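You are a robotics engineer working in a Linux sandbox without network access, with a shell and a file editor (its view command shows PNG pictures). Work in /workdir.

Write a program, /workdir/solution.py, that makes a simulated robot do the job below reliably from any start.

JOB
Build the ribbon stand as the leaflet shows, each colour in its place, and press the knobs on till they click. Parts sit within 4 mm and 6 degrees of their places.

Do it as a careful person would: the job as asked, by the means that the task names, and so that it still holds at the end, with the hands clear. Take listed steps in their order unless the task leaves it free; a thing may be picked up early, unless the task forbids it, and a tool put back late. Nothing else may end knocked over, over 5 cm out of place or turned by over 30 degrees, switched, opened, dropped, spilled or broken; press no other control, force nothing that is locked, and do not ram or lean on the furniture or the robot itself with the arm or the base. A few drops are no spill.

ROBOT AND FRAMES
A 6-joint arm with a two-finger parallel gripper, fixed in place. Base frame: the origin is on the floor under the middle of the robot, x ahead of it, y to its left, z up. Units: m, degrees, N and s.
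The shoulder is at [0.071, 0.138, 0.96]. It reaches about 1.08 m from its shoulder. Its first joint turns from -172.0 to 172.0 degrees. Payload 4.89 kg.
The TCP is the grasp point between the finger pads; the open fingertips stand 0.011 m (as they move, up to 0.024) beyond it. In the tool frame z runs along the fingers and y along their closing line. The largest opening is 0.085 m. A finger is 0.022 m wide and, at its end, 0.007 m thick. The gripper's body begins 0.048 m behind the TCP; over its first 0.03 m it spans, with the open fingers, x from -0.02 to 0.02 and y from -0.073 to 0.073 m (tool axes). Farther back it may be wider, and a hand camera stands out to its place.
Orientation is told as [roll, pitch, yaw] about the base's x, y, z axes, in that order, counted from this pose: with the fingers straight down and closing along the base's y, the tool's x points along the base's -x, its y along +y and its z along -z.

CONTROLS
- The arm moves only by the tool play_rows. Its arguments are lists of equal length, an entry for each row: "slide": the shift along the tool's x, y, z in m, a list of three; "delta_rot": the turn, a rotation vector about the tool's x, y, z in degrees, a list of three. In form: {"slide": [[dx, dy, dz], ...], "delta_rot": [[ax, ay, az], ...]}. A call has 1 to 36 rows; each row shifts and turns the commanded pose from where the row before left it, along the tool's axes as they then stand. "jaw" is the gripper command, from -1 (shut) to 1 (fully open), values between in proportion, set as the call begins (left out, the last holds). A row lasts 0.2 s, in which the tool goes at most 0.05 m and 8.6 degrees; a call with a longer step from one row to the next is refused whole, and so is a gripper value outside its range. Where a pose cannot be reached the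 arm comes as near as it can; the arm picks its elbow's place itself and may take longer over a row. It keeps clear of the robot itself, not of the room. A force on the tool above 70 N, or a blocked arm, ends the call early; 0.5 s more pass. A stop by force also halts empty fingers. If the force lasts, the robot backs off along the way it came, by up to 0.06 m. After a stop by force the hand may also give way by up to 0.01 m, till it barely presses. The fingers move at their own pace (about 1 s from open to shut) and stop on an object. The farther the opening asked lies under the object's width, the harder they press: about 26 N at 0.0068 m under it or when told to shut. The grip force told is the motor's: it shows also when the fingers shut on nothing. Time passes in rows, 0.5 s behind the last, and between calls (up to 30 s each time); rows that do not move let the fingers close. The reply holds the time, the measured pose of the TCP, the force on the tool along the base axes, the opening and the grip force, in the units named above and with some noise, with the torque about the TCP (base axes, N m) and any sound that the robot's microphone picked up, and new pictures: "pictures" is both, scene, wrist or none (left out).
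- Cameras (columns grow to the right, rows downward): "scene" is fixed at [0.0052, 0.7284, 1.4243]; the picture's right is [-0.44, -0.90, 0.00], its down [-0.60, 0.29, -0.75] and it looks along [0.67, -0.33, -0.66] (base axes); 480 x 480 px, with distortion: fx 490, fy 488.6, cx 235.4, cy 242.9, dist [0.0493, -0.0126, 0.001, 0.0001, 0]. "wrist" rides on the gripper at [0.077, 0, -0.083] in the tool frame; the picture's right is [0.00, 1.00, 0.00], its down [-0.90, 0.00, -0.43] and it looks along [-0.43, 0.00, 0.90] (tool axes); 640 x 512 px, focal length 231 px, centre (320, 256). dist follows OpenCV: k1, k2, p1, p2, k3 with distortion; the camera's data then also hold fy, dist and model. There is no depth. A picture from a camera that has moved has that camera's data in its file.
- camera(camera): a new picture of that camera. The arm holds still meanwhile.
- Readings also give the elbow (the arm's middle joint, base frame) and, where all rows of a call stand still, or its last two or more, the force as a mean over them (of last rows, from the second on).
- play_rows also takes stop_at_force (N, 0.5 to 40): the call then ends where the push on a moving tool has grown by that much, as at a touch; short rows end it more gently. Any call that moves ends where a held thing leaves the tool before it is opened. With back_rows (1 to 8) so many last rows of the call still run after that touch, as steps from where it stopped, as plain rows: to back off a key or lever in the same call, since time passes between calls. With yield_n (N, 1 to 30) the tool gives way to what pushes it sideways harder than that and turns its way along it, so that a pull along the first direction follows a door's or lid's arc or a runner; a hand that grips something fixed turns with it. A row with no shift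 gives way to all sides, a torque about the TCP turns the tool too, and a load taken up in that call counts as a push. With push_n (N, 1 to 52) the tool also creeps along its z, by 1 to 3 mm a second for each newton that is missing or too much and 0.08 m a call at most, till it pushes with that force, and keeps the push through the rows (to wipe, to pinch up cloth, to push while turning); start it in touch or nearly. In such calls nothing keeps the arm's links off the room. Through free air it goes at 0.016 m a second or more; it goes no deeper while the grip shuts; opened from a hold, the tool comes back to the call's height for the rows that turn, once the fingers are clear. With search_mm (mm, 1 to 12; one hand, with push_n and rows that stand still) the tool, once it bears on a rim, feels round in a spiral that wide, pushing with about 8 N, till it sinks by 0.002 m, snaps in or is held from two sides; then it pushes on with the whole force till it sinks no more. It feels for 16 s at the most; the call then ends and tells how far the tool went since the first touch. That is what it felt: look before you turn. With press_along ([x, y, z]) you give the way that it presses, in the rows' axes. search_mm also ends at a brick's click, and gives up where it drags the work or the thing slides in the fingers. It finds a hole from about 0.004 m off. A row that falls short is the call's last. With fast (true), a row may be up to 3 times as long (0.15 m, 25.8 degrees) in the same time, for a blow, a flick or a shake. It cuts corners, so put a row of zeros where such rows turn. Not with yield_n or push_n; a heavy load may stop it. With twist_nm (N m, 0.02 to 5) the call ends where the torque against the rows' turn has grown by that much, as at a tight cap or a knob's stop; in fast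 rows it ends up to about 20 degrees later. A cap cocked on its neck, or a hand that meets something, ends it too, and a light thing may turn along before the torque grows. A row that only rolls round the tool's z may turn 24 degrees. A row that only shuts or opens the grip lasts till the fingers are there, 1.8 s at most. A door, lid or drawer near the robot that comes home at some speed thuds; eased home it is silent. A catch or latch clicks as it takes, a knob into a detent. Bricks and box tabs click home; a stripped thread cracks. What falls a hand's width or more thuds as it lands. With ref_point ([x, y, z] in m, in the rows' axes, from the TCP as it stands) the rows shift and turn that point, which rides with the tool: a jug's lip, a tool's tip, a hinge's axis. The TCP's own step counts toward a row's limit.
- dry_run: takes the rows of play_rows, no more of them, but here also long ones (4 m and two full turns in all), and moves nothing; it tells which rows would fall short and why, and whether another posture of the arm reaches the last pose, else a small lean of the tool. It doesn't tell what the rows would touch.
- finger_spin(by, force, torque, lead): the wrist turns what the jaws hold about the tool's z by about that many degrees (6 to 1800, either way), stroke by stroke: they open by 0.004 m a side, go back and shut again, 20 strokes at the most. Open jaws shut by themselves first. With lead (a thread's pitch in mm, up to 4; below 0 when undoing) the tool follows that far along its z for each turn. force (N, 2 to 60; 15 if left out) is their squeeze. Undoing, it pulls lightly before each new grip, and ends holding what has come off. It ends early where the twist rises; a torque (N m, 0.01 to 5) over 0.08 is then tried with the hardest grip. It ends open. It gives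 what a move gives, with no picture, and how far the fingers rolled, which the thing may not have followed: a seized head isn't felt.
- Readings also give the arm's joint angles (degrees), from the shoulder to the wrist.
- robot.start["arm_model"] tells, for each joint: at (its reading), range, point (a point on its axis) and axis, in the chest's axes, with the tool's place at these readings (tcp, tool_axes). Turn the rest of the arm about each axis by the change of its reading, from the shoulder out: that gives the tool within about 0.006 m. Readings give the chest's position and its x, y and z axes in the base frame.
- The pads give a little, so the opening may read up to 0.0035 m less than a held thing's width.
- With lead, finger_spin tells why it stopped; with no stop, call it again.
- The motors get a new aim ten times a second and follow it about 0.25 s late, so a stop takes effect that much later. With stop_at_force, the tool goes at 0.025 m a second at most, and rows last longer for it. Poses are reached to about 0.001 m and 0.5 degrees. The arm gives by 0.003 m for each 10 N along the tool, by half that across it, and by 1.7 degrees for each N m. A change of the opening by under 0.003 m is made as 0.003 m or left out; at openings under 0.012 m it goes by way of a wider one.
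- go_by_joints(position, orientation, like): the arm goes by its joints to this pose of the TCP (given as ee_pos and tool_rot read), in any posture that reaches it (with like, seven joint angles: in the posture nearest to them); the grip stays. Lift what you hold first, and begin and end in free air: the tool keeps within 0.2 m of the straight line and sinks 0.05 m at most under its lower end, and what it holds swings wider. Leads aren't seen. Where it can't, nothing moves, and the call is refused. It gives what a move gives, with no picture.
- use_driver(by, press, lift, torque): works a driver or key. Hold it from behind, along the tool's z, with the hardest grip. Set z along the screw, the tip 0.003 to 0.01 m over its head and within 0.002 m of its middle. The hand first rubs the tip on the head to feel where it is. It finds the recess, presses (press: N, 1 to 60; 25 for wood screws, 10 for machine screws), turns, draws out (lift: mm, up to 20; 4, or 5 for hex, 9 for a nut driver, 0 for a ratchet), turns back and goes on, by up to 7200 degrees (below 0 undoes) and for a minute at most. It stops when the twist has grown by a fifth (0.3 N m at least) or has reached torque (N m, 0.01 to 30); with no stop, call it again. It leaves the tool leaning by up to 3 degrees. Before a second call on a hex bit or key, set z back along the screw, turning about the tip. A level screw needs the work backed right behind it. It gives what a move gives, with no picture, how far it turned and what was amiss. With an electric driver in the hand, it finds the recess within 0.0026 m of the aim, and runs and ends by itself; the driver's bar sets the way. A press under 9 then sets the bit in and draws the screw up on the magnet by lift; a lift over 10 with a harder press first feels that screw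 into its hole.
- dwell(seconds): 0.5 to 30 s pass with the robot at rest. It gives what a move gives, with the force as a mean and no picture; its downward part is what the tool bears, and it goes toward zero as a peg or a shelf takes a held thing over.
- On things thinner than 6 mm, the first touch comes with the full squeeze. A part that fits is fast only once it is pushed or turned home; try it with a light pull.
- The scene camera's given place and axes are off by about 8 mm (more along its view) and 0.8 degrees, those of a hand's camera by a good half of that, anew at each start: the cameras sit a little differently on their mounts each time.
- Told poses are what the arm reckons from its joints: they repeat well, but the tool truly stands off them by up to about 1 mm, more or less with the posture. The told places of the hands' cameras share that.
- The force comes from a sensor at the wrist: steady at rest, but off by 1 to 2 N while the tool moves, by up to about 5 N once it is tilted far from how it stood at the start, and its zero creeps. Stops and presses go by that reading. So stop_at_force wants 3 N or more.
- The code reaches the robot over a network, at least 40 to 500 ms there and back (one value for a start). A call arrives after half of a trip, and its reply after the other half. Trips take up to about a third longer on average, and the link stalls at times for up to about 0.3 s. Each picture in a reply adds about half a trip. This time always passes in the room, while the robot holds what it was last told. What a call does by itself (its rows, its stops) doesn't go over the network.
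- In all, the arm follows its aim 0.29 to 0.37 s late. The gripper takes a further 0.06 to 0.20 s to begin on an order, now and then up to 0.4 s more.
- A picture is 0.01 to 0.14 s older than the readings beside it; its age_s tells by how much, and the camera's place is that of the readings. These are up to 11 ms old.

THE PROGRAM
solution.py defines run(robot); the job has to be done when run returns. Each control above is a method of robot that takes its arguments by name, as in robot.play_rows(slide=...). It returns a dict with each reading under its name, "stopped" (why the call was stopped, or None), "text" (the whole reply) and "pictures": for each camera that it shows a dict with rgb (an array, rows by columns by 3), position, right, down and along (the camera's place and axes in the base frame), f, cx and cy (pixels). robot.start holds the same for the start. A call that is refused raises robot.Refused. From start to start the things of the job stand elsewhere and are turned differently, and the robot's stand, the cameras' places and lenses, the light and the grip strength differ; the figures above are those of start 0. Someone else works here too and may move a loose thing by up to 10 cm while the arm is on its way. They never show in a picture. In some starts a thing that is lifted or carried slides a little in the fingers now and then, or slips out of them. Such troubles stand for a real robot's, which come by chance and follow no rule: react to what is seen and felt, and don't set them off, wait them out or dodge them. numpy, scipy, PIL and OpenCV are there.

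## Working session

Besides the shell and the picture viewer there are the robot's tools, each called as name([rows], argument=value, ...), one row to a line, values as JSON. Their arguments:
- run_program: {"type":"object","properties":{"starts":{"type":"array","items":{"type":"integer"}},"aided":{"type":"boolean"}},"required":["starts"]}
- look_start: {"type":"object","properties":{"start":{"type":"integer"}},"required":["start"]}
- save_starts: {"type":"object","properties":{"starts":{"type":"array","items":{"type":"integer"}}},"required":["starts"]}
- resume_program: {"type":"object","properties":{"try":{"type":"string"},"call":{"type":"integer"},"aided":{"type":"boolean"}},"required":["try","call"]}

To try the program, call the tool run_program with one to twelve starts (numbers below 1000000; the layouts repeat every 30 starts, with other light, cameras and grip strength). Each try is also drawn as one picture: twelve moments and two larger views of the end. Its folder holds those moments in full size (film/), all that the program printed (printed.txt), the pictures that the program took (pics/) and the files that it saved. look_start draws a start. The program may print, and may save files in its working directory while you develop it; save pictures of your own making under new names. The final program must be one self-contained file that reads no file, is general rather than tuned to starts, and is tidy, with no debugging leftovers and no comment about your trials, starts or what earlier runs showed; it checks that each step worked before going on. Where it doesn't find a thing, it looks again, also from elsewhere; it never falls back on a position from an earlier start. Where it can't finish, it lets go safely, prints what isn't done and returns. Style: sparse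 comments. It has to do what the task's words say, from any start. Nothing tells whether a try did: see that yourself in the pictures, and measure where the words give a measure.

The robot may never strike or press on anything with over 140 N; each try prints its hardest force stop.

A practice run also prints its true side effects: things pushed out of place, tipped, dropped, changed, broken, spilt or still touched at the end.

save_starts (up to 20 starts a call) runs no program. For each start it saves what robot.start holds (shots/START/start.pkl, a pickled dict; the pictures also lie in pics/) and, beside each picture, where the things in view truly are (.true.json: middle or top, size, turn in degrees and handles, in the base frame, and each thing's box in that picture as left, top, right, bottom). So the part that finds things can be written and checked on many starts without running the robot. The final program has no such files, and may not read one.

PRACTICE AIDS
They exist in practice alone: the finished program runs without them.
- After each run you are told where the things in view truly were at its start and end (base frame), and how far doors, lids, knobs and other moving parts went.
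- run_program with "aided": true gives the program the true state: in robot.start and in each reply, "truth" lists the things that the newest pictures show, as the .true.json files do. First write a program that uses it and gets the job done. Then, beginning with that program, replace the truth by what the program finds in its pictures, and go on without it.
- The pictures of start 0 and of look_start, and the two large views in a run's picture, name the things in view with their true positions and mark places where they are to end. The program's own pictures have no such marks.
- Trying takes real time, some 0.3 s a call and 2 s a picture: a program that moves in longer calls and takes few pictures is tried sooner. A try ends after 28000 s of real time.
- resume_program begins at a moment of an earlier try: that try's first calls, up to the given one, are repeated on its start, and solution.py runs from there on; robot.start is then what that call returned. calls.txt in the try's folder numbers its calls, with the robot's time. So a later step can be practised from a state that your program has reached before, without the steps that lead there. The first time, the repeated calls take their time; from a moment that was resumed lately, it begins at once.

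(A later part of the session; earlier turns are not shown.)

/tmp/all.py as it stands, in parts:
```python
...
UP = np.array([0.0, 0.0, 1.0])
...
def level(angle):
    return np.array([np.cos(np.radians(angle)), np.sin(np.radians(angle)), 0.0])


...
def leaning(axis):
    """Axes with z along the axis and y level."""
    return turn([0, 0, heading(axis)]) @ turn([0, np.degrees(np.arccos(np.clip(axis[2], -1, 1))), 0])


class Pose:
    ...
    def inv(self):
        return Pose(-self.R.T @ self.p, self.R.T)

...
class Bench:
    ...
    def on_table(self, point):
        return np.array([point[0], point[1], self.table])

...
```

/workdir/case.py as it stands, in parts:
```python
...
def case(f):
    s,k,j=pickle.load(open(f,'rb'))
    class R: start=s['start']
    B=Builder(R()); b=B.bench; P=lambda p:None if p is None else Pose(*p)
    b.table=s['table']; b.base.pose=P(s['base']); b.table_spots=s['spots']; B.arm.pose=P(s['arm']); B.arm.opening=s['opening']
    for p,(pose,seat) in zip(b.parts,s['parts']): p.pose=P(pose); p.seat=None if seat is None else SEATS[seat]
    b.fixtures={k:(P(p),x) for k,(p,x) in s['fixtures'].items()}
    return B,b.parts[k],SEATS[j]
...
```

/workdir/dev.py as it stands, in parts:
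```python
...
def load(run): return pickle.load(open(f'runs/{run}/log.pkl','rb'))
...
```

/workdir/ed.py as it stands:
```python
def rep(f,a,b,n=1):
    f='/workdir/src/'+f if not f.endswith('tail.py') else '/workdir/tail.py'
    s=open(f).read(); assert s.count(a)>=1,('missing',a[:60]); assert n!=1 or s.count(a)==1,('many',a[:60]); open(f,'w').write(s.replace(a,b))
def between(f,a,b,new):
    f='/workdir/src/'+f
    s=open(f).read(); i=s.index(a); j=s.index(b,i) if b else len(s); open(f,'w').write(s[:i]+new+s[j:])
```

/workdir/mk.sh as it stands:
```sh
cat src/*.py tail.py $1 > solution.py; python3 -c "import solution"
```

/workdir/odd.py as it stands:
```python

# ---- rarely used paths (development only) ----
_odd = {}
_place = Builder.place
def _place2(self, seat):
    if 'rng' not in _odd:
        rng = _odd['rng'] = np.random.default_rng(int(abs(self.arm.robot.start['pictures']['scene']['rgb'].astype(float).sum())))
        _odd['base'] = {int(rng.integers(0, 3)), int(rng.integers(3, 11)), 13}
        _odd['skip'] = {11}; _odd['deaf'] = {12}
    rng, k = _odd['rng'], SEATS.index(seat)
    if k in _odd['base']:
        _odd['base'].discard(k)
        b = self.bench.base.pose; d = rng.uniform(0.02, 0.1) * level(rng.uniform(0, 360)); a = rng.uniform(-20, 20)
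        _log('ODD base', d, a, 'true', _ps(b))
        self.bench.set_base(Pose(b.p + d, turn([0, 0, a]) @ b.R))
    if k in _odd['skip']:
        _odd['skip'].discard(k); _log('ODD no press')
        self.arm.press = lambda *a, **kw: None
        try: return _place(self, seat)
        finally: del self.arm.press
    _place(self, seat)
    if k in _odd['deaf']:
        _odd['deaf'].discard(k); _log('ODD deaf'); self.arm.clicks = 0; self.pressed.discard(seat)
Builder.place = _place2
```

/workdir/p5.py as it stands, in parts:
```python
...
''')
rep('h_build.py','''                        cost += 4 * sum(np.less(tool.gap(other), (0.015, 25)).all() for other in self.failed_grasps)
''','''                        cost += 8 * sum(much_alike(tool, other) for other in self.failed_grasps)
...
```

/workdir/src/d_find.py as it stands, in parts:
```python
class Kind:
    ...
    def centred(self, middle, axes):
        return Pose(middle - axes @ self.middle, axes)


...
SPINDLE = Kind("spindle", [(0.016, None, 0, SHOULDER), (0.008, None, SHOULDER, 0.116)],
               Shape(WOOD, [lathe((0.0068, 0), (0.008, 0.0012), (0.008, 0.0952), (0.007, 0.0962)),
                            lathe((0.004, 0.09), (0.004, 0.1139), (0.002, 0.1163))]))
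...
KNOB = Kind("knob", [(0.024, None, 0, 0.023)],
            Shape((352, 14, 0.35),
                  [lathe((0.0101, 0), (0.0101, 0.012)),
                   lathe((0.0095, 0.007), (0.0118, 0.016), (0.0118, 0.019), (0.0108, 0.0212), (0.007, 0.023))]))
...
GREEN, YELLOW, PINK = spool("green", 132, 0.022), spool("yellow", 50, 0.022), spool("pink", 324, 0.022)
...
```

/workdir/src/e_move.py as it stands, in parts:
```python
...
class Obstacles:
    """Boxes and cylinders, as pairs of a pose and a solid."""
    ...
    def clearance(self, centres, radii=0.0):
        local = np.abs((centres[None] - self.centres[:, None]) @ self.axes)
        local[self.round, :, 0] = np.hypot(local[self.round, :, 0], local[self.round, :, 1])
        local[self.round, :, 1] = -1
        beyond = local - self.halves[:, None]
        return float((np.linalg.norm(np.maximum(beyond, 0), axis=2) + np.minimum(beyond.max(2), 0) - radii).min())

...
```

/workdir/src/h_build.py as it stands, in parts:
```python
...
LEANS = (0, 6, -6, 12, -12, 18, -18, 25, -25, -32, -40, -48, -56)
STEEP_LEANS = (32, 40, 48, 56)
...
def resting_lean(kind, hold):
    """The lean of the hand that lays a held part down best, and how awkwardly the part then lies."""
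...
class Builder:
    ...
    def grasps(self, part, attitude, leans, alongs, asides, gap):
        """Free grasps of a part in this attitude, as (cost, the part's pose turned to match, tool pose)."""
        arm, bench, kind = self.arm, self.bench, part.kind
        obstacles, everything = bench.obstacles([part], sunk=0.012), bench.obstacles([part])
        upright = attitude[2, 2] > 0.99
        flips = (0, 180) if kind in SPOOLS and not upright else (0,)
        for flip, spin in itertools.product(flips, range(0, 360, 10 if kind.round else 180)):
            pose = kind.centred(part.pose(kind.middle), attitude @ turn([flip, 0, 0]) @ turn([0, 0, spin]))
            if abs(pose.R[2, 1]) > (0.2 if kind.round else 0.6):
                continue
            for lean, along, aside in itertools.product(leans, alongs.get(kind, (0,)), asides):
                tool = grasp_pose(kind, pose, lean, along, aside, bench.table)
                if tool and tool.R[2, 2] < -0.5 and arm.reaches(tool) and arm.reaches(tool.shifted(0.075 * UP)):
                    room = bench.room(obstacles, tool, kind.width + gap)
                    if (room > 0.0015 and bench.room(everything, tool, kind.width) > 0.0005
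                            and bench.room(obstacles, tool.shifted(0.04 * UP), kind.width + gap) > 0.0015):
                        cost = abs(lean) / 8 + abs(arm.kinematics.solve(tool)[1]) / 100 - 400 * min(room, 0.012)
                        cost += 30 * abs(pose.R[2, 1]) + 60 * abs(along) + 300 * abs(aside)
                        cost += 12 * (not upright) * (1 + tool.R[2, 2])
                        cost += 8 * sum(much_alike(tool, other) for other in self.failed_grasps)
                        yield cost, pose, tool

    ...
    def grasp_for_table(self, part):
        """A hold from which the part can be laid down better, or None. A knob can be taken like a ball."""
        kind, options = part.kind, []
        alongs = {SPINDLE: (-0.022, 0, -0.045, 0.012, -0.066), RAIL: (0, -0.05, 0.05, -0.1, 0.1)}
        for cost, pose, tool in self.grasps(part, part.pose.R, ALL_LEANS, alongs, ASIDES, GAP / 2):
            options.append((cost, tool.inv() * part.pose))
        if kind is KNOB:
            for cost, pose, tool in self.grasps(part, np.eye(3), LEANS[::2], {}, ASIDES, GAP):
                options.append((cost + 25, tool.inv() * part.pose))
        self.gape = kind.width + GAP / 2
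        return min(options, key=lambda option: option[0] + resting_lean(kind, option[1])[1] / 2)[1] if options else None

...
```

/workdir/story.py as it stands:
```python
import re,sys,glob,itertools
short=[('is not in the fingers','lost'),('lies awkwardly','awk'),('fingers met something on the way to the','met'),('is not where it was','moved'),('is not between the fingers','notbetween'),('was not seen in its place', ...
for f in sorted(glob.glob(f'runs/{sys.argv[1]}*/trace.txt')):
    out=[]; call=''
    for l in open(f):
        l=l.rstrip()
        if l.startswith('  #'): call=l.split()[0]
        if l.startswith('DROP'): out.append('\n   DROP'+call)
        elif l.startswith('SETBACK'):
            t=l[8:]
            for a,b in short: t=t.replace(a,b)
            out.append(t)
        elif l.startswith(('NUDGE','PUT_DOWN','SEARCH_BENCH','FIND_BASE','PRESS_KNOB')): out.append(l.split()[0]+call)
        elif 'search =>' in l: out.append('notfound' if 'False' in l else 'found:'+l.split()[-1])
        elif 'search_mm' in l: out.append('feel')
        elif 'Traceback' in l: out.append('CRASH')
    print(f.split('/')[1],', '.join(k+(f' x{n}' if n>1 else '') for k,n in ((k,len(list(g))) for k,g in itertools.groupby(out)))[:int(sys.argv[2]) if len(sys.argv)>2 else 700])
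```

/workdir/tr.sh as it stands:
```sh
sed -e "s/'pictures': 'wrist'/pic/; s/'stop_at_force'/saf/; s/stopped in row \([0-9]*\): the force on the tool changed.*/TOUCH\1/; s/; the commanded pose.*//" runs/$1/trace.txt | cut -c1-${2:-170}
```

```bash
cd /workdir && cat case.py; cp runs/015_start20/case.pkl cases/015_start20.pkl; cat > c3.py <<'EOF'
from case import *
B,part,seat=case('cases/015_start20.pkl'); b=B.bench
print('real',B.grasp_for_table(part) is not None)
part.pose=None
for kind in (KNOB,PINK,SPINDLE):
    p=[q for q in b.parts if q.kind is kind][-1]; keep=p.pose,p.seat; p.seat=None
    for r in (0.82,0.88,0.94,1.0):
        out=''; t=time.time()
        for h in range(0,180,30):
            mid=b.on_table(B.arm.kinematics.foot+r*level(75))+kind.width/2*UP
            p.pose=kind.centred(mid,leaning(level(75+h)))
            hold=B.grasp_for_table(p)
            out+='-' if not hold else 'G' if resting_lean(kind,hold)[1]<200 else 'g'
        print(kind.name,r,out,round((time.time()-t)/6,1))
    p.pose,p.seat=keep
EOF
OMP_NUM_THREADS=1 python3 c3.py; python3 - <<'EOF'
from ed import *
rep('h_build.py','np.eye(3), LEANS[::2], {}','np.eye(3), LEANS + STEEP_LEANS, {}')
rep('h_build.py','> (0.2 if kind.round else 0.6):','> 0.66:')
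EOF
sh mk.sh; OMP_NUM_THREADS=1 python3 c3.py
```

```text
from dev import *
import time
G=lib(); globals().update(G)
def case(f):
    s,k,j=pickle.load(open(f,'rb'))
    class R: start=s['start']
    B=Builder(R()); b=B.bench; P=lambda p:None if p is None else Pose(*p)
    b.table=s['table']; b.base.pose=P(s['base']); b.table_spots=s['spots']; B.arm.pose=P(s['arm']); B.arm.opening=s['opening']
    for p,(pose,seat) in zip(b.parts,s['parts']): p.pose=P(pose); p.seat=None if seat is None else SEATS[seat]
    b.fixtures={k:(P(p),x) for k,(p,x) in s['fixtures'].items()}
    return B,b.parts[k],SEATS[j]
if __name__=='__main__':
  for f in sorted(glob.glob('cases/*.pkl')):
    B,part,seat=case(f); B.gape=part.kind.width+GAP
    g=sorted(B.grasps(part,LEANS+STEEP_LEANS+SIDE_LEANS,(0,-.005,.005),GAP/2),key=lambda o:o[0])
    others=B.bench.obstacles([part],sunk=1)
    print(f,len(g),len(B.bench.table_spots),[round(others.clearance(s[None]),3) for s in sorted(B.bench.table_spots,key=lambda s:-others.clearance(s[None]))[:3]])
real False
knob 0.82 GGGGGG 2.5
knob 0.88 GGGGGG 3.9
knob 0.94 GGGGGG 1.6
knob 1.0 GGGGGG 0.7
pink spool 0.82 GGGGGG 1.4
pink spool 0.88 GGGGGG 1.1
pink spool 0.94 GGGGGG 0.6
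pink spool 1.0 GGG-GG 0.3
spindle 0.82 GGGGGG 0.8
spindle 0.88 GGGGGG 1.0
spindle 0.94 GGG-GG 0.5
spindle 1.0 GGG--G 0.2
real False
knob 0.82 GGGGGG 4.6
knob 0.88 GGGGGG 7.6
knob 0.94 GGGGGG 3.7
knob 1.0 GGGGGG 1.7
pink spool 0.82 GGGGGG 2.5
pink spool 0.88 GGGGGG 2.3
pink spool 0.94 GGGGGG 1.6
pink spool 1.0 GGGGGG 0.9
spindle 0.82 GGGGGG 0.9
spindle 0.88 GGGGGG 1.0
spindle 0.94 GGG-GG 0.6
spindle 1.0 GGG--G 0.4
```

```bash
cd /workdir && cat > c4.py <<'EOF'
from case import *
B,part,seat=case('cases/015_start20.pkl'); b=B.bench
print(part.pose.p, B.arm.kinematics.foot)
for n,(p,s) in b.fixtures.items():
    print(n,p.p.round(3),p.R[:,0].round(2),p.R[:,2].round(2),'knob at',p.inv()(part.pose(KNOB.middle)).round(3),round(Obstacles([(p,x) for x in s]).clearance(part.pose(KNOB.surface)),3))
L=pickle.load(open('runs/015_start20/log.pkl','rb'))
print([t for r in L for t in r.get('truth',[]) if 'leaf' in t['name']][0])
EOF
OMP_NUM_THREADS=1 python3 c4.py
```

```text
[0.5176 0.9792 0.7484] [0.0599 0.0001 0.9599]
leaflet [0.848 0.709 0.87 ] [ 0.68 -0.74  0.  ] [-0.64 -0.59  0.5 ] knob at [-0.412 -0.131 -0.011] 0.162
rest [0.352 0.721 0.753] [-0.71  0.71  0.  ] [0. 0. 1.] knob at [ 0.054 -0.303 -0.003] 0.276
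rack [0.437 0.806 0.74 ] [-0.71  0.71  0.  ] [0. 0. 1.] knob at [ 0.055 -0.183  0.011] 0.148
{'name': 'leaflet', 'centre': [0.868, 0.724, 0.873], 'size': [0.42, 0.193, 0.265], 'yaw': -48.0, 'tilt': 0, 'foot_top_z': [0.74, 1.005]}
```

```bash
cd /workdir && python3 - <<'EOF'
from ed import *
rep('h_build.py','np.eye(3), LEANS + STEEP_LEANS, {}','np.eye(3), LEANS[::2] + STEEP_LEANS, {}')
rep('h_build.py','> 0.66:','> (0.2 if kind.round else 0.6):')
rep('h_build.py','for cost, pose, tool in self.grasps(part, np.eye','for cost, _, tool in self.grasps(part, np.eye')
rep('h_build.py','for cost, pose, tool in self.grasps(part, part.pose.R, ALL','for cost, _, tool in self.grasps(part, part.pose.R, ALL')
EOF
python3 story.py 015 | cut -c1-420; grep -l "NUDGE ('top rail'" runs/015*/trace.txt; for r in 3 20; do sh tr.sh 015_start$r 190 | awk '/NUDGE ..top rail/{c=22} c>0{print; c--}' | grep -v "fit \|on_seat"; done
```

```text
015_start15 
   DROP#27, spindle lost, found:0/0, 
   DROP#103, purple lost, found:0/0, pink notbetween, found:0/0, 
   DROP#140, top rail lost, found:0/0, 
   DROP#164, knob lost, found:0/0, 
   DROP#202, knob lost, found:180/180, PUT_DOWN#218, knob awk, found:79/80
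015_start20 
   DROP#15, spindle lost, found:0/0, 
   DROP#82, orange lost, found:0/0, 
   DROP#136, top rail lost, found:90/90, NUDGE#148, top rail awk, found:0/180, 
   DROP#169, knob lost, found:82/83, PUT_DOWN#185, knob awk, found:0/0, 
   DROP#223, knob lost, found:79/80, NUDGE#234, knob cannot be reached, NUDGE#238, knob cannot be reached, NUDGE#241, knob cannot be reached, NUDGE#244, knob cannot be reached, NUDGE#247, knob cannot be reached, NUDGE#250, knob cannot be reached, NUDGE#253, knob cannot be reached, NUDGE#256, knob cannot be reached, NUDGE#260, knob cannot be reached, NUDGE#264, knob cannot be reached, NUDGE#268, knob cannot be reached
015_start26 
   DROP#16, spindle lost, found:90/90, spindle lost, found:90/90, PUT_DOWN#37, spindle awk, found:90/90, 
   DROP#87, green lost, found:0/0, 
   DROP#153, top rail lost, found:0/7, 
   DROP#175, knob lost, found:83/83, 
   DROP#213, knob lost, notfound, SEARCH_BENCH#221, found:83/83
015_start3 
   DROP#33, spindle lost, found:90/90, met spindle, 
   DROP#110, purple lost, found:0/0, top rail lost, found:0/0, PUT_DOWN#151, top rail awk, found:0/0, 
   DROP#174, knob lost, found:83/83, 
   DROP#212, knob lost, found:79/80, knob lost, found:81/80
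runs/015_start20/trace.txt
NUDGE ('top rail', '[513.1 546.3 753.4] z[0.039 0.999 0.001] yaw177.8')
  #149 t544.1 n4 {'jaw': -1.0} [0.5587, 0.4979, 0.9667] [0.0, -9.9, 152.3] F [-0.07, -0.19, -0.85] w 0.0 
  #150 t549.0 n20 {pic} [0.5139, 0.5627, 0.8209] [0.0, -0.3, 87.6] F [0.27, 0.37, -0.83] w 0.0 
  #151 t553.8 n20 {saf: 4} [0.5139, 0.563, 0.7892] [0.0, -0.3, 87.6] F [-1.0, -0.59, 4.03] w 0.0 TOUCH20
  #152 t557.7 n15 {'push_n': 4} [0.5153, 0.5878, 0.7758] [0.0, -0.3, 87.6] F [0.05, 0.18, -0.47] w 0.0 
SETBACK the top rail lies awkwardly
RECOVER
  #153 t560.8 n11 {pic} [0.515, 0.588, 0.9252] [0.0, -0.3, 87.6] F [-0.12, 0.01, -1.2] w 0.0 
  #154 t567.5 n28 {pic, 'jaw': 1.0} [0.4897, 0.6209, 0.9384] [0.0, -10.1, -52.7] F [-0.27, -0.4, -0.84] w 0.0847 
  #155 t573.3 n24 {pic, 'jaw': 1.0} [0.4896, 0.5551, 0.9387] [0.0, -9.9, 52.3] F [-0.56, 0.67, -0.19] w 0.0847 
  #156 t579.0 n23 {pic, 'jaw': 1.0} [0.5535, 0.5718, 0.9385] [-0.1, -10.1, 156.9] F [-0.2, -0.3, -0.71] w 0.0847 
SEARCH ('top rail', None)   
    clouds => [([516.0, 561.0, 759.0], 2509)]
    find_fallen 0.97 [514.  561.2 739.8] z[0. 0. 1.] yaw177.8
    search => True [514.  561.2 739.8] z[0. 0. 1.] yaw177.8 ERR [-1.   0.2 -0.2] tilt 0/180
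PICK 
    grasp_for_seat => [ 0.   0.  25.3] z[ 0.  0. -1.] yaw-180.0 0.04
  #157 t587.5 n34 {pic, 'jaw': 1.0} [0.5142, 0.5612, 0.8255] [0.0, 0.1, -2.0] F [0.14, 0.08, -0.58] w 0.0847 
```

```bash
cd /workdir && sh mk.sh odd.py
```

```text
(no output)
```

run_program(starts=[2,6], aided=true)

```text
start 2: the program ran to its end; ended at 556 s after 179 calls; force stops 0; side effects: none; picture: runs/016_start2/film.png
truly, at the start (base frame, m): ribbon stand base middle [0.624, 0.353, 0.754], turned -58.0 degrees; spindle middle [0.435, 0.668, 0.798], turned -45.0 degrees; spindle middle [0.474, 0.629, 0.798], turned -45.0 degrees; spindle middle [0.513, 0.59, 0.798], turned -45.0 degrees; red ribbon spool middle [0.848, 0.258, 0.756], turned 26.0 degrees; orange ribbon spool middle [0.719, 0.458, 0.756], turned -95.0 degrees; green ribbon spool middle [0.563, 0.203, 0.751], turned 10.0 degrees; yellow ribbon spool middle [0.793, -0.028, 0.751], turned -15.0 degrees; pink ribbon spool middle [0.991, -0.051, 0.751], turned 88.0 degrees; blue ribbon spool middle [1.023, 0.208, 0.756], turned -52.0 degrees; purple ribbon spool middle [0.735, 0.17, 0.756], turned 114.0 degrees; top rail middle [0.389, 0.544, 0.759], turned -45.0 degrees; knob middle [0.385, 0.651, 0.751], turned -31.0 degrees; knob middle [0.265, 0.527, 0.751], turned 135.0 degrees; knob middle [0.252, 0.608, 0.751], turned 112.0 degrees
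truly, at the end (base frame, m): ribbon stand base middle [0.624, 0.354, 0.754], turned -58.0 degrees; red ribbon spool middle [0.579, 0.429, 0.784], turned 107.0 degrees; orange ribbon spool middle [0.579, 0.429, 0.817], turned -93.0 degrees; green ribbon spool middle [0.625, 0.354, 0.779], turned 32.0 degrees; yellow ribbon spool middle [0.625, 0.354, 0.801], turned -14.0 degrees; pink ribbon spool middle [0.625, 0.354, 0.823], turned 130.0 degrees; blue ribbon spool middle [0.671, 0.278, 0.784], turned 90.0 degrees; purple ribbon spool middle [0.672, 0.279, 0.817], turned 126.0 degrees; top rail middle [0.624, 0.353, 0.845], turned -58.0 degrees; knob middle [0.578, 0.429, 0.862], turned -49.0 degrees; knob middle [0.625, 0.354, 0.862], turned 107.0 degrees; knob middle [0.671, 0.278, 0.862], turned 84.0 degrees
Trying again: the base is not where it was.
Trying again: the base is not where it was.
Trying again: the base is not where it was.
The ribbon stand is built.
setbacks 3 cpu 36

start 6: the program ran to its end; ended at 625 s after 172 calls; force stops 0; side effects: none; picture: runs/016_start6/film.png
truly, at the start (base frame, m): ribbon stand base middle [0.641, 0.345, 0.754], turned -53.0 degrees; spindle middle [0.435, 0.668, 0.798], turned -45.0 degrees; spindle middle [0.474, 0.63, 0.798], turned -45.0 degrees; spindle middle [0.512, 0.591, 0.798], turned -45.0 degrees; red ribbon spool middle [0.934, -0.004, 0.756], turned -119.0 degrees; orange ribbon spool middle [0.804, 0.054, 0.756], turned -108.0 degrees; green ribbon spool middle [0.862, -0.078, 0.751], turned 73.0 degrees; yellow ribbon spool middle [0.843, 0.146, 0.751], turned 22.0 degrees; pink ribbon spool middle [0.564, 0.24, 0.751], turned 102.0 degrees; blue ribbon spool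 middle [0.981, 0.143, 0.756], turned 47.0 degrees; purple ribbon spool middle [0.642, 0.136, 0.756], turned 146.0 degrees; top rail middle [0.389, 0.545, 0.759], turned -45.0 degrees; knob middle [0.653, 0.488, 0.751], turned -53.0 degrees; knob middle [0.629, 0.533, 0.751], turned -85.0 degrees; knob middle [0.429, 0.365, 0.751], turned -39.0 degrees
truly, at the end (base frame, m): ribbon stand base middle [0.641, 0.345, 0.754], turned -53.0 degrees; red ribbon spool middle [0.588, 0.416, 0.784], turned 9.0 degrees; orange ribbon spool middle [0.589, 0.415, 0.817], turned -71.0 degrees; green ribbon spool middle [0.642, 0.345, 0.779], turned 170.0 degrees; yellow ribbon spool middle [0.642, 0.345, 0.801], turned 18.0 degrees; pink ribbon spool middle [0.643, 0.345, 0.823], turned 129.0 degrees; blue ribbon spool middle [0.695, 0.275, 0.784], turned 164.0 degrees; purple ribbon spool middle [0.695, 0.275, 0.817], turned 163.0 degrees; top rail middle [0.642, 0.345, 0.845], turned -53.0 degrees; knob middle [0.589, 0.415, 0.862], turned -117.0 degrees; knob middle [0.643, 0.345, 0.862], turned -96.0 degrees; knob middle [0.696, 0.274, 0.862], turned -31.0 degrees
Trying again: the base is not where it was.
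Trying again: the base is not where it was.
Trying again: the base is not where it was.
The ribbon stand is built.
setbacks 3 cpu 36
```

```bash
cd /workdir && cat src/*.py > solution.py && python3 -c "import solution" && grep -n "truth\|open(\|pickle\|print(" solution.py; grep -n "#" solution.py; python3 -c "
import numpy as np
r=np.random.default_rng(5); L=[1,2,3,4,5,6,7,10,11,12,15,16,17,18,22,24,25,26,27,28,0,9,21,29]
S=[int(30*r.integers(10,30000)+l) for l in L]; print(S[::2]); print(S[1::2])"
```

```text
1522:                print(f"Trying again: {setback}.")
1545:            print(f"Stopped: {trouble}.")
1547:    print("Not done: " + ", ".join(missing) if missing else "The ribbon stand is built.")
804:# The leaflet's steps, seen with the label in front; the label is on the base's -y side.
900:# Where the hand goes for an overview: swing from the bench's middle, distance from the arm's foot, and lean.
[603781, 20673, 422105, 567307, 881561, 250335, 514187, 118222, 1225, 134187, 172110, 675321]
[724562, 727204, 463926, 257440, 48822, 345226, 367818, 41034, 44186, 899278, 587229, 211289]
```

run_program(starts=[603781,20673,422105,567307,881561,250335,514187,118222,1225,134187,172110,675321])

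```text
start 603781: the program ran to its end; ended at 523 s after 155 calls; force stops 0; side effects: none; picture: runs/017_start603781/film.png
truly, at the start (base frame, m): ribbon stand base middle [0.587, 0.396, 0.754], turned -119.0 degrees; spindle middle [0.435, 0.668, 0.798], turned -45.0 degrees; spindle middle [0.474, 0.63, 0.798], turned -45.0 degrees; spindle middle [0.512, 0.591, 0.798], turned -45.0 degrees; red ribbon spool middle [0.879, 0.307, 0.756], turned -52.0 degrees; orange ribbon spool middle [0.57, 0.102, 0.756], turned 20.0 degrees; green ribbon spool middle [0.871, 0.096, 0.751], turned 108.0 degrees; yellow ribbon spool middle [0.712, 0.266, 0.751], turned 84.0 degrees; pink ribbon spool middle [0.754, 0.067, 0.751], turned -73.0 degrees; blue ribbon spool middle [0.638, 0.166, 0.756], turned 46.0 degrees; purple ribbon spool middle [0.864, -0.104, 0.756], turned 76.0 degrees; top rail middle [0.389, 0.545, 0.759], turned -45.0 degrees; knob middle [0.468, 0.555, 0.751], turned 169.0 degrees; knob middle [0.454, 0.258, 0.751], turned -161.0 degrees; knob middle [0.258, 0.614, 0.751], turned 33.0 degrees
truly, at the end (base frame, m): ribbon stand base middle [0.587, 0.397, 0.754], turned -119.0 degrees; red ribbon spool middle [0.631, 0.473, 0.784], turned -1.0 degrees; orange ribbon spool middle [0.631, 0.474, 0.817], turned 12.0 degrees; green ribbon spool middle [0.587, 0.397, 0.779], turned 138.0 degrees; yellow ribbon spool middle [0.588, 0.397, 0.801], turned 85.0 degrees; pink ribbon spool middle [0.588, 0.396, 0.823], turned -62.0 degrees; blue ribbon spool middle [0.546, 0.319, 0.784], turned 17.0 degrees; purple ribbon spool middle [0.546, 0.32, 0.817], turned 88.0 degrees; top rail middle [0.587, 0.397, 0.845],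 turned -119.0 degrees; knob middle [0.587, 0.397, 0.862], turned 121.0 degrees; knob middle [0.63, 0.474, 0.862], turned 169.0 degrees; knob middle [0.546, 0.32, 0.862], turned -36.0 degrees
The ribbon stand is built.

start 20673: the program ran to its end; ended at 522 s after 162 calls; force stops 0; side effects: none; picture: runs/017_start20673/film.png
truly, at the start (base frame, m): ribbon stand base middle [0.681, 0.181, 0.754], turned -86.0 degrees; spindle middle [0.78, 0.565, 0.798], turned -90.0 degrees; spindle middle [0.78, 0.51, 0.798], turned -90.0 degrees; spindle middle [0.78, 0.455, 0.798], turned -90.0 degrees; red ribbon spool middle [0.544, -0.102, 0.756], turned -86.0 degrees; orange ribbon spool middle [0.522, 0.069, 0.756], turned -121.0 degrees; green ribbon spool middle [0.884, -0.172, 0.751], turned 53.0 degrees; yellow ribbon spool middle [0.805, -0.046, 0.751], turned 96.0 degrees; pink ribbon spool middle [0.509, 0.164, 0.751], turned -92.0 degrees; blue ribbon spool middle [0.824, 0.116, 0.756], turned -59.0 degrees; purple ribbon spool middle [0.616, -0.018, 0.756], turned 18.0 degrees; top rail middle [0.66, 0.51, 0.759], turned -90.0 degrees; knob middle [0.585, 0.205, 0.751], turned 72.0 degrees; knob middle [0.526, 0.332, 0.751], turned -130.0 degrees; knob middle [0.706, 0.374, 0.751], turned -61.0 degrees
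truly, at the end (base frame, m): ribbon stand base middle [0.681, 0.18, 0.754], turned -86.0 degrees; red ribbon spool middle [0.675, 0.268, 0.784], turned -42.0 degrees; orange ribbon spool middle [0.676, 0.268, 0.817], turned -96.0 degrees; green ribbon spool middle [0.681, 0.179, 0.779], turned 146.0 degrees; yellow ribbon spool middle [0.681, 0.18, 0.801], turned 150.0 degrees; pink ribbon spool middle [0.681, 0.179, 0.823], turned -88.0 degrees; blue ribbon spool middle [0.687, 0.091, 0.784], turned -35.0 degrees; purple ribbon spool middle [0.688, 0.092, 0.817], turned 32.0 degrees; top rail middle [0.68, 0.18, 0.845], turned -86.0 degrees; knob middle [0.675, 0.268, 0.862], turned 76.0 degrees; knob middle [0.687, 0.092, 0.862], turned -157.0 degrees; knob middle [0.68, 0.18, 0.862], turned -131.0 degrees
Trying again: the knob is not between the fingers.
The ribbon stand is built.

start 422105: the program ran to its end; ended at 533 s after 168 calls; force stops 0; side effects: none; picture: runs/017_start422105/film.png
truly, at the start (base frame, m): ribbon stand base middle [0.564, 0.527, 0.754], turned -50.0 degrees; spindle middle [0.399, 0.845, 0.798], turned -45.0 degrees; spindle middle [0.438, 0.806, 0.798], turned -45.0 degrees; spindle middle [0.477, 0.767, 0.798], turned -45.0 degrees; red ribbon spool middle [0.727, 0.148, 0.756], turned -98.0 degrees; orange ribbon spool middle [0.736, 0.593, 0.756], turned 4.0 degrees; green ribbon spool middle [0.629, 0.649, 0.751], turned 134.0 degrees; yellow ribbon spool middle [0.846, 0.2, 0.751], turned -137.0 degrees; pink ribbon spool middle [0.767, 0.364, 0.751], turned -133.0 degrees; blue ribbon spool middle [0.807, 0.47, 0.756], turned 51.0 degrees; purple ribbon spool middle [0.542, 0.377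, 0.756], turned 94.0 degrees; top rail middle [0.353, 0.721, 0.759], turned -45.0 degrees; knob middle [0.461, 0.478, 0.751], turned 140.0 degrees; knob middle [0.161, 0.767, 0.751], turned -140.0 degrees; knob middle [0.582, 0.721, 0.751], turned -170.0 degrees
truly, at the end (base frame, m): ribbon stand base middle [0.564, 0.527, 0.754], turned -50.0 degrees; red ribbon spool middle [0.507, 0.594, 0.784], turned -29.0 degrees; orange ribbon spool middle [0.508, 0.594, 0.817], turned 13.0 degrees; green ribbon spool middle [0.563, 0.526, 0.779], turned -156.0 degrees; yellow ribbon spool middle [0.564, 0.527, 0.801], turned -137.0 degrees; pink ribbon spool middle [0.564, 0.527, 0.823], turned -113.0 degrees; blue ribbon spool middle [0.62, 0.459, 0.784], turned 129.0 degrees; purple ribbon spool middle [0.621, 0.459, 0.817], turned 94.0 degrees; top rail middle [0.563, 0.526, 0.845], turned -50.0 degrees; knob middle [0.507, 0.594, 0.862], turned 139.0 degrees; knob middle [0.62, 0.459, 0.862], turned -179.0 degrees; knob middle [0.564, 0.526, 0.862], turned 178.0 degrees
Trying again: the blue spool is not in the fingers.
The ribbon stand is built.

start 567307: the program ran to its end; ended at 534 s after 152 calls; force stops 0; side effects: none; picture: runs/017_start567307/film.png
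truly, at the start (base frame, m): ribbon stand base middle [0.443, 0.516, 0.754], turned 82.0 degrees; spindle middle [0.328, 0.845, 0.798], turned -45.0 degrees; spindle middle [0.367, 0.806, 0.798], turned -45.0 degrees; spindle middle [0.406, 0.767, 0.798], turned -45.0 degrees; red ribbon spool middle [0.872, 0.189, 0.756], turned 133.0 degrees; orange ribbon spool middle [0.656, 0.418, 0.756], turned -63.0 degrees; green ribbon spool middle [0.572, 0.279, 0.751], turned -127.0 degrees; yellow ribbon spool middle [0.698, 0.263, 0.751], turned -31.0 degrees; pink ribbon spool middle [0.636, 0.634, 0.751], turned -173.0 degrees; blue ribbon spool middle [0.888, 0.435, 0.756], turned 34.0 degrees; purple ribbon spool middle [0.64, 0.211, 0.756], turned -47.0 degrees; top rail middle [0.283, 0.721, 0.759], turned -45.0 degrees; knob middle [0.316, 0.806, 0.751], turned 139.0 degrees; knob middle [0.54, 0.753, 0.751], turned -152.0 degrees; knob middle [0.491, 0.773, 0.751], turned 75.0 degrees
truly, at the end (base frame, m): ribbon stand base middle [0.443, 0.516, 0.754], turned 82.0 degrees; red ribbon spool middle [0.43, 0.429, 0.784], turned -175.0 degrees; orange ribbon spool middle [0.43, 0.43, 0.817], turned -71.0 degrees; green ribbon spool middle [0.442, 0.516, 0.779], turned -174.0 degrees; yellow ribbon spool middle [0.443, 0.517, 0.801], turned -10.0 degrees; pink ribbon spool middle [0.443, 0.517, 0.823], turned 169.0 degrees; blue ribbon spool middle [0.456, 0.604, 0.784], turned 106.0 degrees; purple ribbon spool middle [0.457, 0.604, 0.817], turned -41.0 degrees; top rail middle [0.443, 0.517, 0.845], turned -99.0 degrees; knob middle [0.456, 0.605, 0.862], turned 101.0 degrees; knob middle [0.43, 0.429, 0.862], turned -172.0 degrees; knob middle [0.443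, 0.516, 0.862], turned 37.0 degrees
The ribbon stand is built.

start 881561: the program ran to its end; ended at 504 s after 155 calls; force stops 0; side effects: none; picture: runs/017_start881561/film.png
truly, at the start (base frame, m): ribbon stand base middle [0.582, 0.398, 0.754], turned -44.0 degrees; spindle middle [0.4, 0.704, 0.798], turned -45.0 degrees; spindle middle [0.438, 0.665, 0.798], turned -45.0 degrees; spindle middle [0.477, 0.626, 0.798], turned -45.0 degrees; red ribbon spool middle [0.808, 0.061, 0.756], turned 132.0 degrees; orange ribbon spool middle [0.841, 0.227, 0.756], turned -119.0 degrees; green ribbon spool middle [0.495, 0.303, 0.751], turned 173.0 degrees; yellow ribbon spool middle [0.804, -0.072, 0.751], turned 60.0 degrees; pink ribbon spool middle [0.735, 0.244, 0.751], turned -55.0 degrees; blue ribbon spool middle [0.644, 0.153, 0.756], turned 56.0 degrees; purple ribbon spool middle [0.723, 0.025, 0.756], turned 89.0 degrees; top rail middle [0.354, 0.58, 0.759], turned -45.0 degrees; knob middle [0.425, 0.351, 0.751], turned -44.0 degrees; knob middle [0.293, 0.535, 0.751], turned 137.0 degrees; knob middle [0.399, 0.301, 0.751], turned 139.0 degrees; leaflet middle [0.78, 0.557, 0.873], turned -48.0 degrees
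truly, at the end (base frame, m): ribbon stand base middle [0.582, 0.397, 0.754], turned -44.0 degrees; red ribbon spool middle [0.519, 0.458, 0.784], turned -172.0 degrees; orange ribbon spool middle [0.52, 0.459, 0.817], turned -93.0 degrees; green ribbon spool middle [0.583, 0.397, 0.779], turned -162.0 degrees; yellow ribbon spool middle [0.582, 0.397, 0.801], turned 86.0 degrees; pink ribbon spool middle [0.583, 0.397, 0.823], turned -39.0 degrees; blue ribbon spool middle [0.645, 0.335, 0.784], turned 81.0 degrees; purple ribbon spool middle [0.646, 0.337, 0.817], turned 125.0 degrees; top rail middle [0.582, 0.397, 0.845], turned -44.0 degrees; knob middle [0.519, 0.458, 0.862], turned -39.0 degrees; knob middle [0.646, 0.336, 0.862], turned 112.0 degrees; knob middle [0.582, 0.397, 0.862], turned 145.0 degrees; leaflet middle [0.78, 0.557, 0.873], turned -48.0 degrees
The ribbon stand is built.

start 250335: the program ran to its end; ended at 533 s after 154 calls; force stops 0; side effects: none; picture: runs/017_start250335/film.png
truly, at the start (base frame, m): ribbon stand base middle [0.661, 0.517, 0.754], turned 43.0 degrees; spindle middle [0.47, 0.774, 0.798], turned -45.0 degrees; spindle middle [0.509, 0.735, 0.798], turned -45.0 degrees; spindle middle [0.548, 0.697, 0.798], turned -45.0 degrees; red ribbon spool middle [1.035, 0.318, 0.756], turned 9.0 degrees; orange ribbon spool middle [0.574, 0.307, 0.756], turned 85.0 degrees; green ribbon spool middle [0.931, 0.243, 0.751], turned 153.0 degrees; yellow ribbon spool middle [0.852, 0.166, 0.751], turned 38.0 degrees; pink ribbon spool middle [0.773, 0.448, 0.751], turned -44.0 degrees; blue ribbon spool middle [0.815, 0.317, 0.756], turned -54.0 degrees; purple ribbon spool middle [0.713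, 0.355, 0.756], turned 51.0 degrees; top rail middle [0.424, 0.651, 0.759], turned -45.0 degrees; knob middle [0.291, 0.721, 0.751], turned 159.0 degrees; knob middle [0.241, 0.654, 0.751], turned 56.0 degrees; knob middle [0.536, 0.394, 0.751], turned -148.0 degrees
truly, at the end (base frame, m): ribbon stand base middle [0.661, 0.517, 0.754], turned 43.0 degrees; red ribbon spool middle [0.597, 0.458, 0.784], turned 113.0 degrees; orange ribbon spool middle [0.597, 0.457, 0.817], turned 39.0 degrees; green ribbon spool middle [0.661, 0.517, 0.779], turned -174.0 degrees; yellow ribbon spool middle [0.661, 0.517, 0.801], turned 32.0 degrees; pink ribbon spool middle [0.661, 0.517, 0.823], turned -81.0 degrees; blue ribbon spool middle [0.726, 0.577, 0.784], turned -70.0 degrees; purple ribbon spool middle [0.726, 0.577, 0.817], turned 4.0 degrees; top rail middle [0.661, 0.517, 0.845], turned -137.0 degrees; knob middle [0.661, 0.517, 0.862], turned 72.0 degrees; knob middle [0.725, 0.577, 0.862], turned -31.0 degrees; knob middle [0.597, 0.457, 0.862], turned 156.0 degrees
The ribbon stand is built.

start 514187: the program ran to its end; ended at 679 s after 177 calls; force stops 0; side effects: none; picture: runs/017_start514187/film.png
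truly, at the start (base frame, m): ribbon stand base middle [0.626, 0.402, 0.754], turned -37.0 degrees; spindle middle [0.435, 0.739, 0.798], turned -45.0 degrees; spindle middle [0.474, 0.7, 0.798], turned -45.0 degrees; spindle middle [0.513, 0.661, 0.798], turned -45.0 degrees; red ribbon spool middle [0.991, 0.135, 0.756], turned 25.0 degrees; orange ribbon spool middle [0.687, 0.18, 0.756], turned -161.0 degrees; green ribbon spool middle [0.797, 0.403, 0.751], turned 137.0 degrees; yellow ribbon spool middle [0.808, 0.09, 0.751], turned -73.0 degrees; pink ribbon spool middle [0.858, 0.212, 0.751], turned -129.0 degrees; blue ribbon spool middle [0.885, 0.329, 0.756], turned -98.0 degrees; purple ribbon spool middle [0.569, 0.256, 0.756], turned -31.0 degrees; top rail middle [0.389, 0.615, 0.759], turned -45.0 degrees; knob middle [0.404, 0.531, 0.751], turned -54.0 degrees; knob middle [0.491, 0.774, 0.751], turned 4.0 degrees; knob middle [0.496, 0.588, 0.751], turned -3.0 degrees
truly, at the end (base frame, m): ribbon stand base middle [0.625, 0.402, 0.754], turned -37.0 degrees; red ribbon spool middle [0.554, 0.456, 0.784], turned 179.0 degrees; orange ribbon spool middle [0.554, 0.456, 0.817], turned -128.0 degrees; green ribbon spool middle [0.625, 0.402, 0.779], turned 91.0 degrees; yellow ribbon spool middle [0.625, 0.403, 0.801], turned -61.0 degrees; pink ribbon spool middle [0.625, 0.403, 0.823], turned -116.0 degrees; blue ribbon spool middle [0.695, 0.35, 0.784], turned 6.0 degrees; purple ribbon spool middle [0.696, 0.351, 0.817], turned -7.0 degrees; top rail middle [0.624, 0.402, 0.845], turned -36.0 degrees; knob middle [0.625, 0.403, 0.862], turned -61.0 degrees; knob middle [0.696, 0.351, 0.862], turned -12.0 degrees; knob middle [0.554,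 0.455, 0.862], turned -27.0 degrees
Trying again: the spindle is not in the fingers.
Trying again: the knob is not between the fingers.
The ribbon stand is built.

start 118222: the program ran to its end; ended at 511 s after 160 calls; force stops 0; side effects: none; picture: runs/017_start118222/film.png
truly, at the start (base frame, m): ribbon stand base middle [0.467, 0.493, 0.754], turned 87.0 degrees; spindle middle [0.329, 0.845, 0.798], turned -45.0 degrees; spindle middle [0.368, 0.806, 0.798], turned -45.0 degrees; spindle middle [0.407, 0.767, 0.798], turned -45.0 degrees; red ribbon spool middle [0.604, 0.313, 0.756], turned -49.0 degrees; orange ribbon spool middle [0.795, 0.149, 0.756], turned 120.0 degrees; green ribbon spool middle [0.846, 0.419, 0.751], turned -105.0 degrees; yellow ribbon spool middle [0.737, 0.398, 0.751], turned -120.0 degrees; pink ribbon spool middle [0.653, 0.626, 0.751], turned 127.0 degrees; blue ribbon spool middle [0.742, 0.537, 0.756], turned -56.0 degrees; purple ribbon spool middle [0.743, 0.266, 0.756], turned 149.0 degrees; top rail middle [0.283, 0.721, 0.759], turned -45.0 degrees; knob middle [0.104, 0.853, 0.751], turned -27.0 degrees; knob middle [0.174, 0.664, 0.751], turned -120.0 degrees; knob middle [0.529, 0.712, 0.751], turned 81.0 degrees
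truly, at the end (base frame, m): ribbon stand base middle [0.468, 0.493, 0.754], turned 87.0 degrees; red ribbon spool middle [0.463, 0.405, 0.784], turned -71.0 degrees; orange ribbon spool middle [0.465, 0.405, 0.817], turned 138.0 degrees; green ribbon spool middle [0.468, 0.493, 0.779], turned -48.0 degrees; yellow ribbon spool middle [0.468, 0.493, 0.801], turned -102.0 degrees; pink ribbon spool middle [0.468, 0.493, 0.823], turned 114.0 degrees; blue ribbon spool middle [0.472, 0.58, 0.784], turned -9.0 degrees; purple ribbon spool middle [0.473, 0.581, 0.817], turned 156.0 degrees; top rail middle [0.468, 0.493, 0.845], turned -93.0 degrees; knob middle [0.472, 0.581, 0.862], turned -89.0 degrees; knob middle [0.468, 0.493, 0.862], turned -172.0 degrees; knob middle [0.464, 0.404, 0.862], turned 48.0 degrees
Trying again: the spindle is not in the fingers.
The ribbon stand is built.

start 1225: the program ran to its end; ended at 455 s after 150 calls; force stops 0; side effects: none; picture: runs/017_start1225/film.png
truly, at the start (base frame, m): ribbon stand base middle [0.457, 0.487, 0.754], turned -45.0 degrees; spindle middle [0.293, 0.81, 0.798], turned -45.0 degrees; spindle middle [0.332, 0.771, 0.798], turned -45.0 degrees; spindle middle [0.371, 0.732, 0.798], turned -45.0 degrees; red ribbon spool middle [0.847, 0.212, 0.756], turned -170.0 degrees; orange ribbon spool middle [0.688, 0.394, 0.756], turned 32.0 degrees; green ribbon spool middle [0.593, 0.524, 0.751], turned 175.0 degrees; yellow ribbon spool middle [0.57, 0.218, 0.751], turned -59.0 degrees; pink ribbon spool middle [0.757, 0.159, 0.751], turned 60.0 degrees; blue ribbon spool middle [0.591, 0.332, 0.756], turned 165.0 degrees; purple ribbon spool middle [0.389, 0.386,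 0.756], turned 66.0 degrees; top rail middle [0.247, 0.686, 0.759], turned -45.0 degrees; knob middle [0.262, 0.531, 0.751], turned -106.0 degrees; knob middle [0.337, 0.476, 0.751], turned -76.0 degrees; knob middle [0.601, 0.636, 0.751], turned 99.0 degrees
truly, at the end (base frame, m): ribbon stand base middle [0.458, 0.487, 0.754], turned -45.0 degrees; red ribbon spool middle [0.395, 0.55, 0.784], turned -82.0 degrees; orange ribbon spool middle [0.396, 0.55, 0.817], turned 58.0 degrees; green ribbon spool middle [0.457, 0.487, 0.779], turned -170.0 degrees; yellow ribbon spool middle [0.458, 0.487, 0.801], turned -64.0 degrees; pink ribbon spool middle [0.458, 0.488, 0.823], turned 105.0 degrees; blue ribbon spool middle [0.52, 0.425, 0.784], turned 179.0 degrees; purple ribbon spool middle [0.52, 0.426, 0.817], turned 71.0 degrees; top rail middle [0.457, 0.487, 0.845], turned -45.0 degrees; knob middle [0.457, 0.487, 0.862], turned -123.0 degrees; knob middle [0.395, 0.55, 0.862], turned -81.0 degrees; knob middle [0.52, 0.425, 0.862], turned 95.0 degrees
The ribbon stand is built.

start 134187: the program ran to its end; ended at 503 s after 153 calls; force stops 0; side effects: none; picture: runs/017_start134187/film.png
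truly, at the start (base frame, m): ribbon stand base middle [0.631, 0.332, 0.754], turned 25.0 degrees; spindle middle [0.435, 0.739, 0.798], turned -45.0 degrees; spindle middle [0.474, 0.7, 0.798], turned -45.0 degrees; spindle middle [0.513, 0.661, 0.798], turned -45.0 degrees; red ribbon spool middle [0.862, 0.043, 0.756], turned -28.0 degrees; orange ribbon spool middle [0.94, -0.028, 0.756], turned 78.0 degrees; green ribbon spool middle [0.895, 0.141, 0.751], turned -49.0 degrees; yellow ribbon spool middle [0.73, 0.071, 0.751], turned 149.0 degrees; pink ribbon spool middle [0.702, 0.192, 0.751], turned -32.0 degrees; blue ribbon spool middle [0.924, 0.248, 0.756], turned -159.0 degrees; purple ribbon spool middle [0.855, 0.319, 0.756], turned -108.0 degrees; top rail middle [0.389, 0.615, 0.759], turned -45.0 degrees; knob middle [0.351, 0.809, 0.751], turned -165.0 degrees; knob middle [0.276, 0.566, 0.751], turned -99.0 degrees; knob middle [0.547, 0.464, 0.751], turned -114.0 degrees
truly, at the end (base frame, m): ribbon stand base middle [0.631, 0.332, 0.754], turned 25.0 degrees; red ribbon spool middle [0.551, 0.294, 0.784], turned -45.0 degrees; orange ribbon spool middle [0.551, 0.295, 0.817], turned 43.0 degrees; green ribbon spool middle [0.63, 0.332, 0.779], turned -24.0 degrees; yellow ribbon spool middle [0.631, 0.332, 0.801], turned 135.0 degrees; pink ribbon spool middle [0.631, 0.332, 0.823], turned -78.0 degrees; blue ribbon spool middle [0.71, 0.37, 0.784], turned -143.0 degrees; purple ribbon spool middle [0.71, 0.37, 0.817], turned -164.0 degrees; top rail middle [0.63, 0.332, 0.845], turned -155.0 degrees; knob middle [0.711, 0.369, 0.862], turned 90.0 degrees; knob middle [0.631, 0.332, 0.862], turned 157.0 degrees; knob middle [0.551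, 0.294, 0.862], turned 172.0 degrees
Trying again: the green spool is not between the fingers.
The ribbon stand is built.

start 172110: the program ran to its end; ended at 498 s after 157 calls; force stops 0; side effects: none; picture: runs/017_start172110/film.png
truly, at the start (base frame, m): ribbon stand base middle [0.755, 0.492, 0.754], turned -60.0 degrees; spindle middle [0.541, 0.775, 0.798], turned -45.0 degrees; spindle middle [0.58, 0.736, 0.798], turned -45.0 degrees; spindle middle [0.618, 0.697, 0.798], turned -45.0 degrees; red ribbon spool middle [0.971, 0.158, 0.756], turned 58.0 degrees; orange ribbon spool middle [0.808, 0.207, 0.756], turned 124.0 degrees; green ribbon spool middle [0.681, 0.371, 0.751], turned 146.0 degrees; yellow ribbon spool middle [1.078, 0.266, 0.751], turned 131.0 degrees; pink ribbon spool middle [1.014, 0.32, 0.751], turned -145.0 degrees; blue ribbon spool middle [0.877, 0.308, 0.756], turned 11.0 degrees; purple ribbon spool middle [1.052, 0.061, 0.756], turned -76.0 degrees; top rail middle [0.495, 0.651, 0.759], turned -45.0 degrees; knob middle [0.601, 0.456, 0.751], turned -2.0 degrees; knob middle [0.479, 0.442, 0.751], turned -157.0 degrees; knob middle [0.512, 0.739, 0.751], turned -107.0 degrees
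truly, at the end (base frame, m): ribbon stand base middle [0.755, 0.492, 0.754], turned -60.0 degrees; red ribbon spool middle [0.711, 0.568, 0.784], turned 68.0 degrees; orange ribbon spool middle [0.711, 0.568, 0.817], turned 144.0 degrees; green ribbon spool middle [0.755, 0.492, 0.779], turned -34.0 degrees; yellow ribbon spool middle [0.756, 0.492, 0.801], turned 151.0 degrees; pink ribbon spool middle [0.756, 0.492, 0.823], turned -125.0 degrees; blue ribbon spool middle [0.8, 0.416, 0.784], turned -49.0 degrees; purple ribbon spool middle [0.8, 0.416, 0.817], turned -56.0 degrees; top rail middle [0.755, 0.492, 0.845], turned -60.0 degrees; knob middle [0.711, 0.568, 0.862], turned -1.0 degrees; knob middle [0.755, 0.492, 0.862], turned -157.0 degrees; knob middle [0.8, 0.416, 0.862], turned -136.0 degrees
The ribbon stand is built.

start 675321: the program ran to its end; ended at 504 s after 156 calls; force stops 0; side effects: none; picture: runs/017_start675321/film.png
truly, at the start (base frame, m): ribbon stand base middle [0.704, 0.431, 0.754], turned 132.0 degrees; spindle middle [0.506, 0.81, 0.798], turned -45.0 degrees; spindle middle [0.544, 0.771, 0.798], turned -45.0 degrees; spindle middle [0.583, 0.732, 0.798], turned -45.0 degrees; red ribbon spool middle [1.049, 0.162, 0.756], turned 30.0 degrees; orange ribbon spool middle [0.561, 0.387, 0.756], turned 87.0 degrees; green ribbon spool middle [0.736, 0.224, 0.751], turned -46.0 degrees; yellow ribbon spool middle [0.843, 0.099, 0.751], turned 52.0 degrees; pink ribbon spool middle [1.033, 0.309, 0.751], turned -142.0 degrees; blue ribbon spool middle [0.723, 0.607, 0.756], turned 121.0 degrees; purple ribbon spool middle [0.884, 0.249, 0.756], turned 66.0 degrees; top rail middle [0.46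, 0.686, 0.759], turned -45.0 degrees; knob middle [0.501, 0.742, 0.751], turned 105.0 degrees; knob middle [0.316, 0.596, 0.751], turned -133.0 degrees; knob middle [0.465, 0.552, 0.751], turned -168.0 degrees
truly, at the end (base frame, m): ribbon stand base middle [0.704, 0.431, 0.754], turned 132.0 degrees; red ribbon spool middle [0.762, 0.365, 0.784], turned 42.0 degrees; orange ribbon spool middle [0.763, 0.366, 0.817], turned 78.0 degrees; green ribbon spool middle [0.704, 0.431, 0.779], turned 166.0 degrees; yellow ribbon spool middle [0.704, 0.432, 0.801], turned 54.0 degrees; pink ribbon spool middle [0.704, 0.432, 0.823], turned -149.0 degrees; blue ribbon spool middle [0.645, 0.498, 0.784], turned -108.0 degrees; purple ribbon spool middle [0.646, 0.497, 0.817], turned 88.0 degrees; top rail middle [0.703, 0.431, 0.845], turned -49.0 degrees; knob middle [0.704, 0.431, 0.862], turned 87.0 degrees; knob middle [0.645, 0.497, 0.862], turned -153.0 degrees; knob middle [0.762, 0.366, 0.862], turned 174.0 degrees
The ribbon stand is built.
```

```bash
cd /workdir && ls runs/017_start514187; tail -5 runs/017_start514187/calls.txt | cut -c1-300; cat runs/017_start514187/printed.txt | cut -c1-200; grep -c "snap" runs/017*/calls.txt
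```

```text
calls.txt
film
film.png
pics
printed.txt
solution.py
173 668.2 s play_rows
174 671.4 s play_rows
175 673.4 s play_rows
176 675.3 s play_rows
177 678.4 s play_rows
Trying again: the spindle is not in the fingers.
Trying again: the knob is not between the fingers.
The ribbon stand is built.
runs/017_start118222/calls.txt:0
runs/017_start1225/calls.txt:0
runs/017_start134187/calls.txt:0
runs/017_start172110/calls.txt:0
runs/017_start20673/calls.txt:0
runs/017_start250335/calls.txt:0
runs/017_start422105/calls.txt:0
runs/017_start514187/calls.txt:0
runs/017_start567307/calls.txt:0
runs/017_start603781/calls.txt:0
runs/017_start675321/calls.txt:0
runs/017_start881561/calls.txt:0
```

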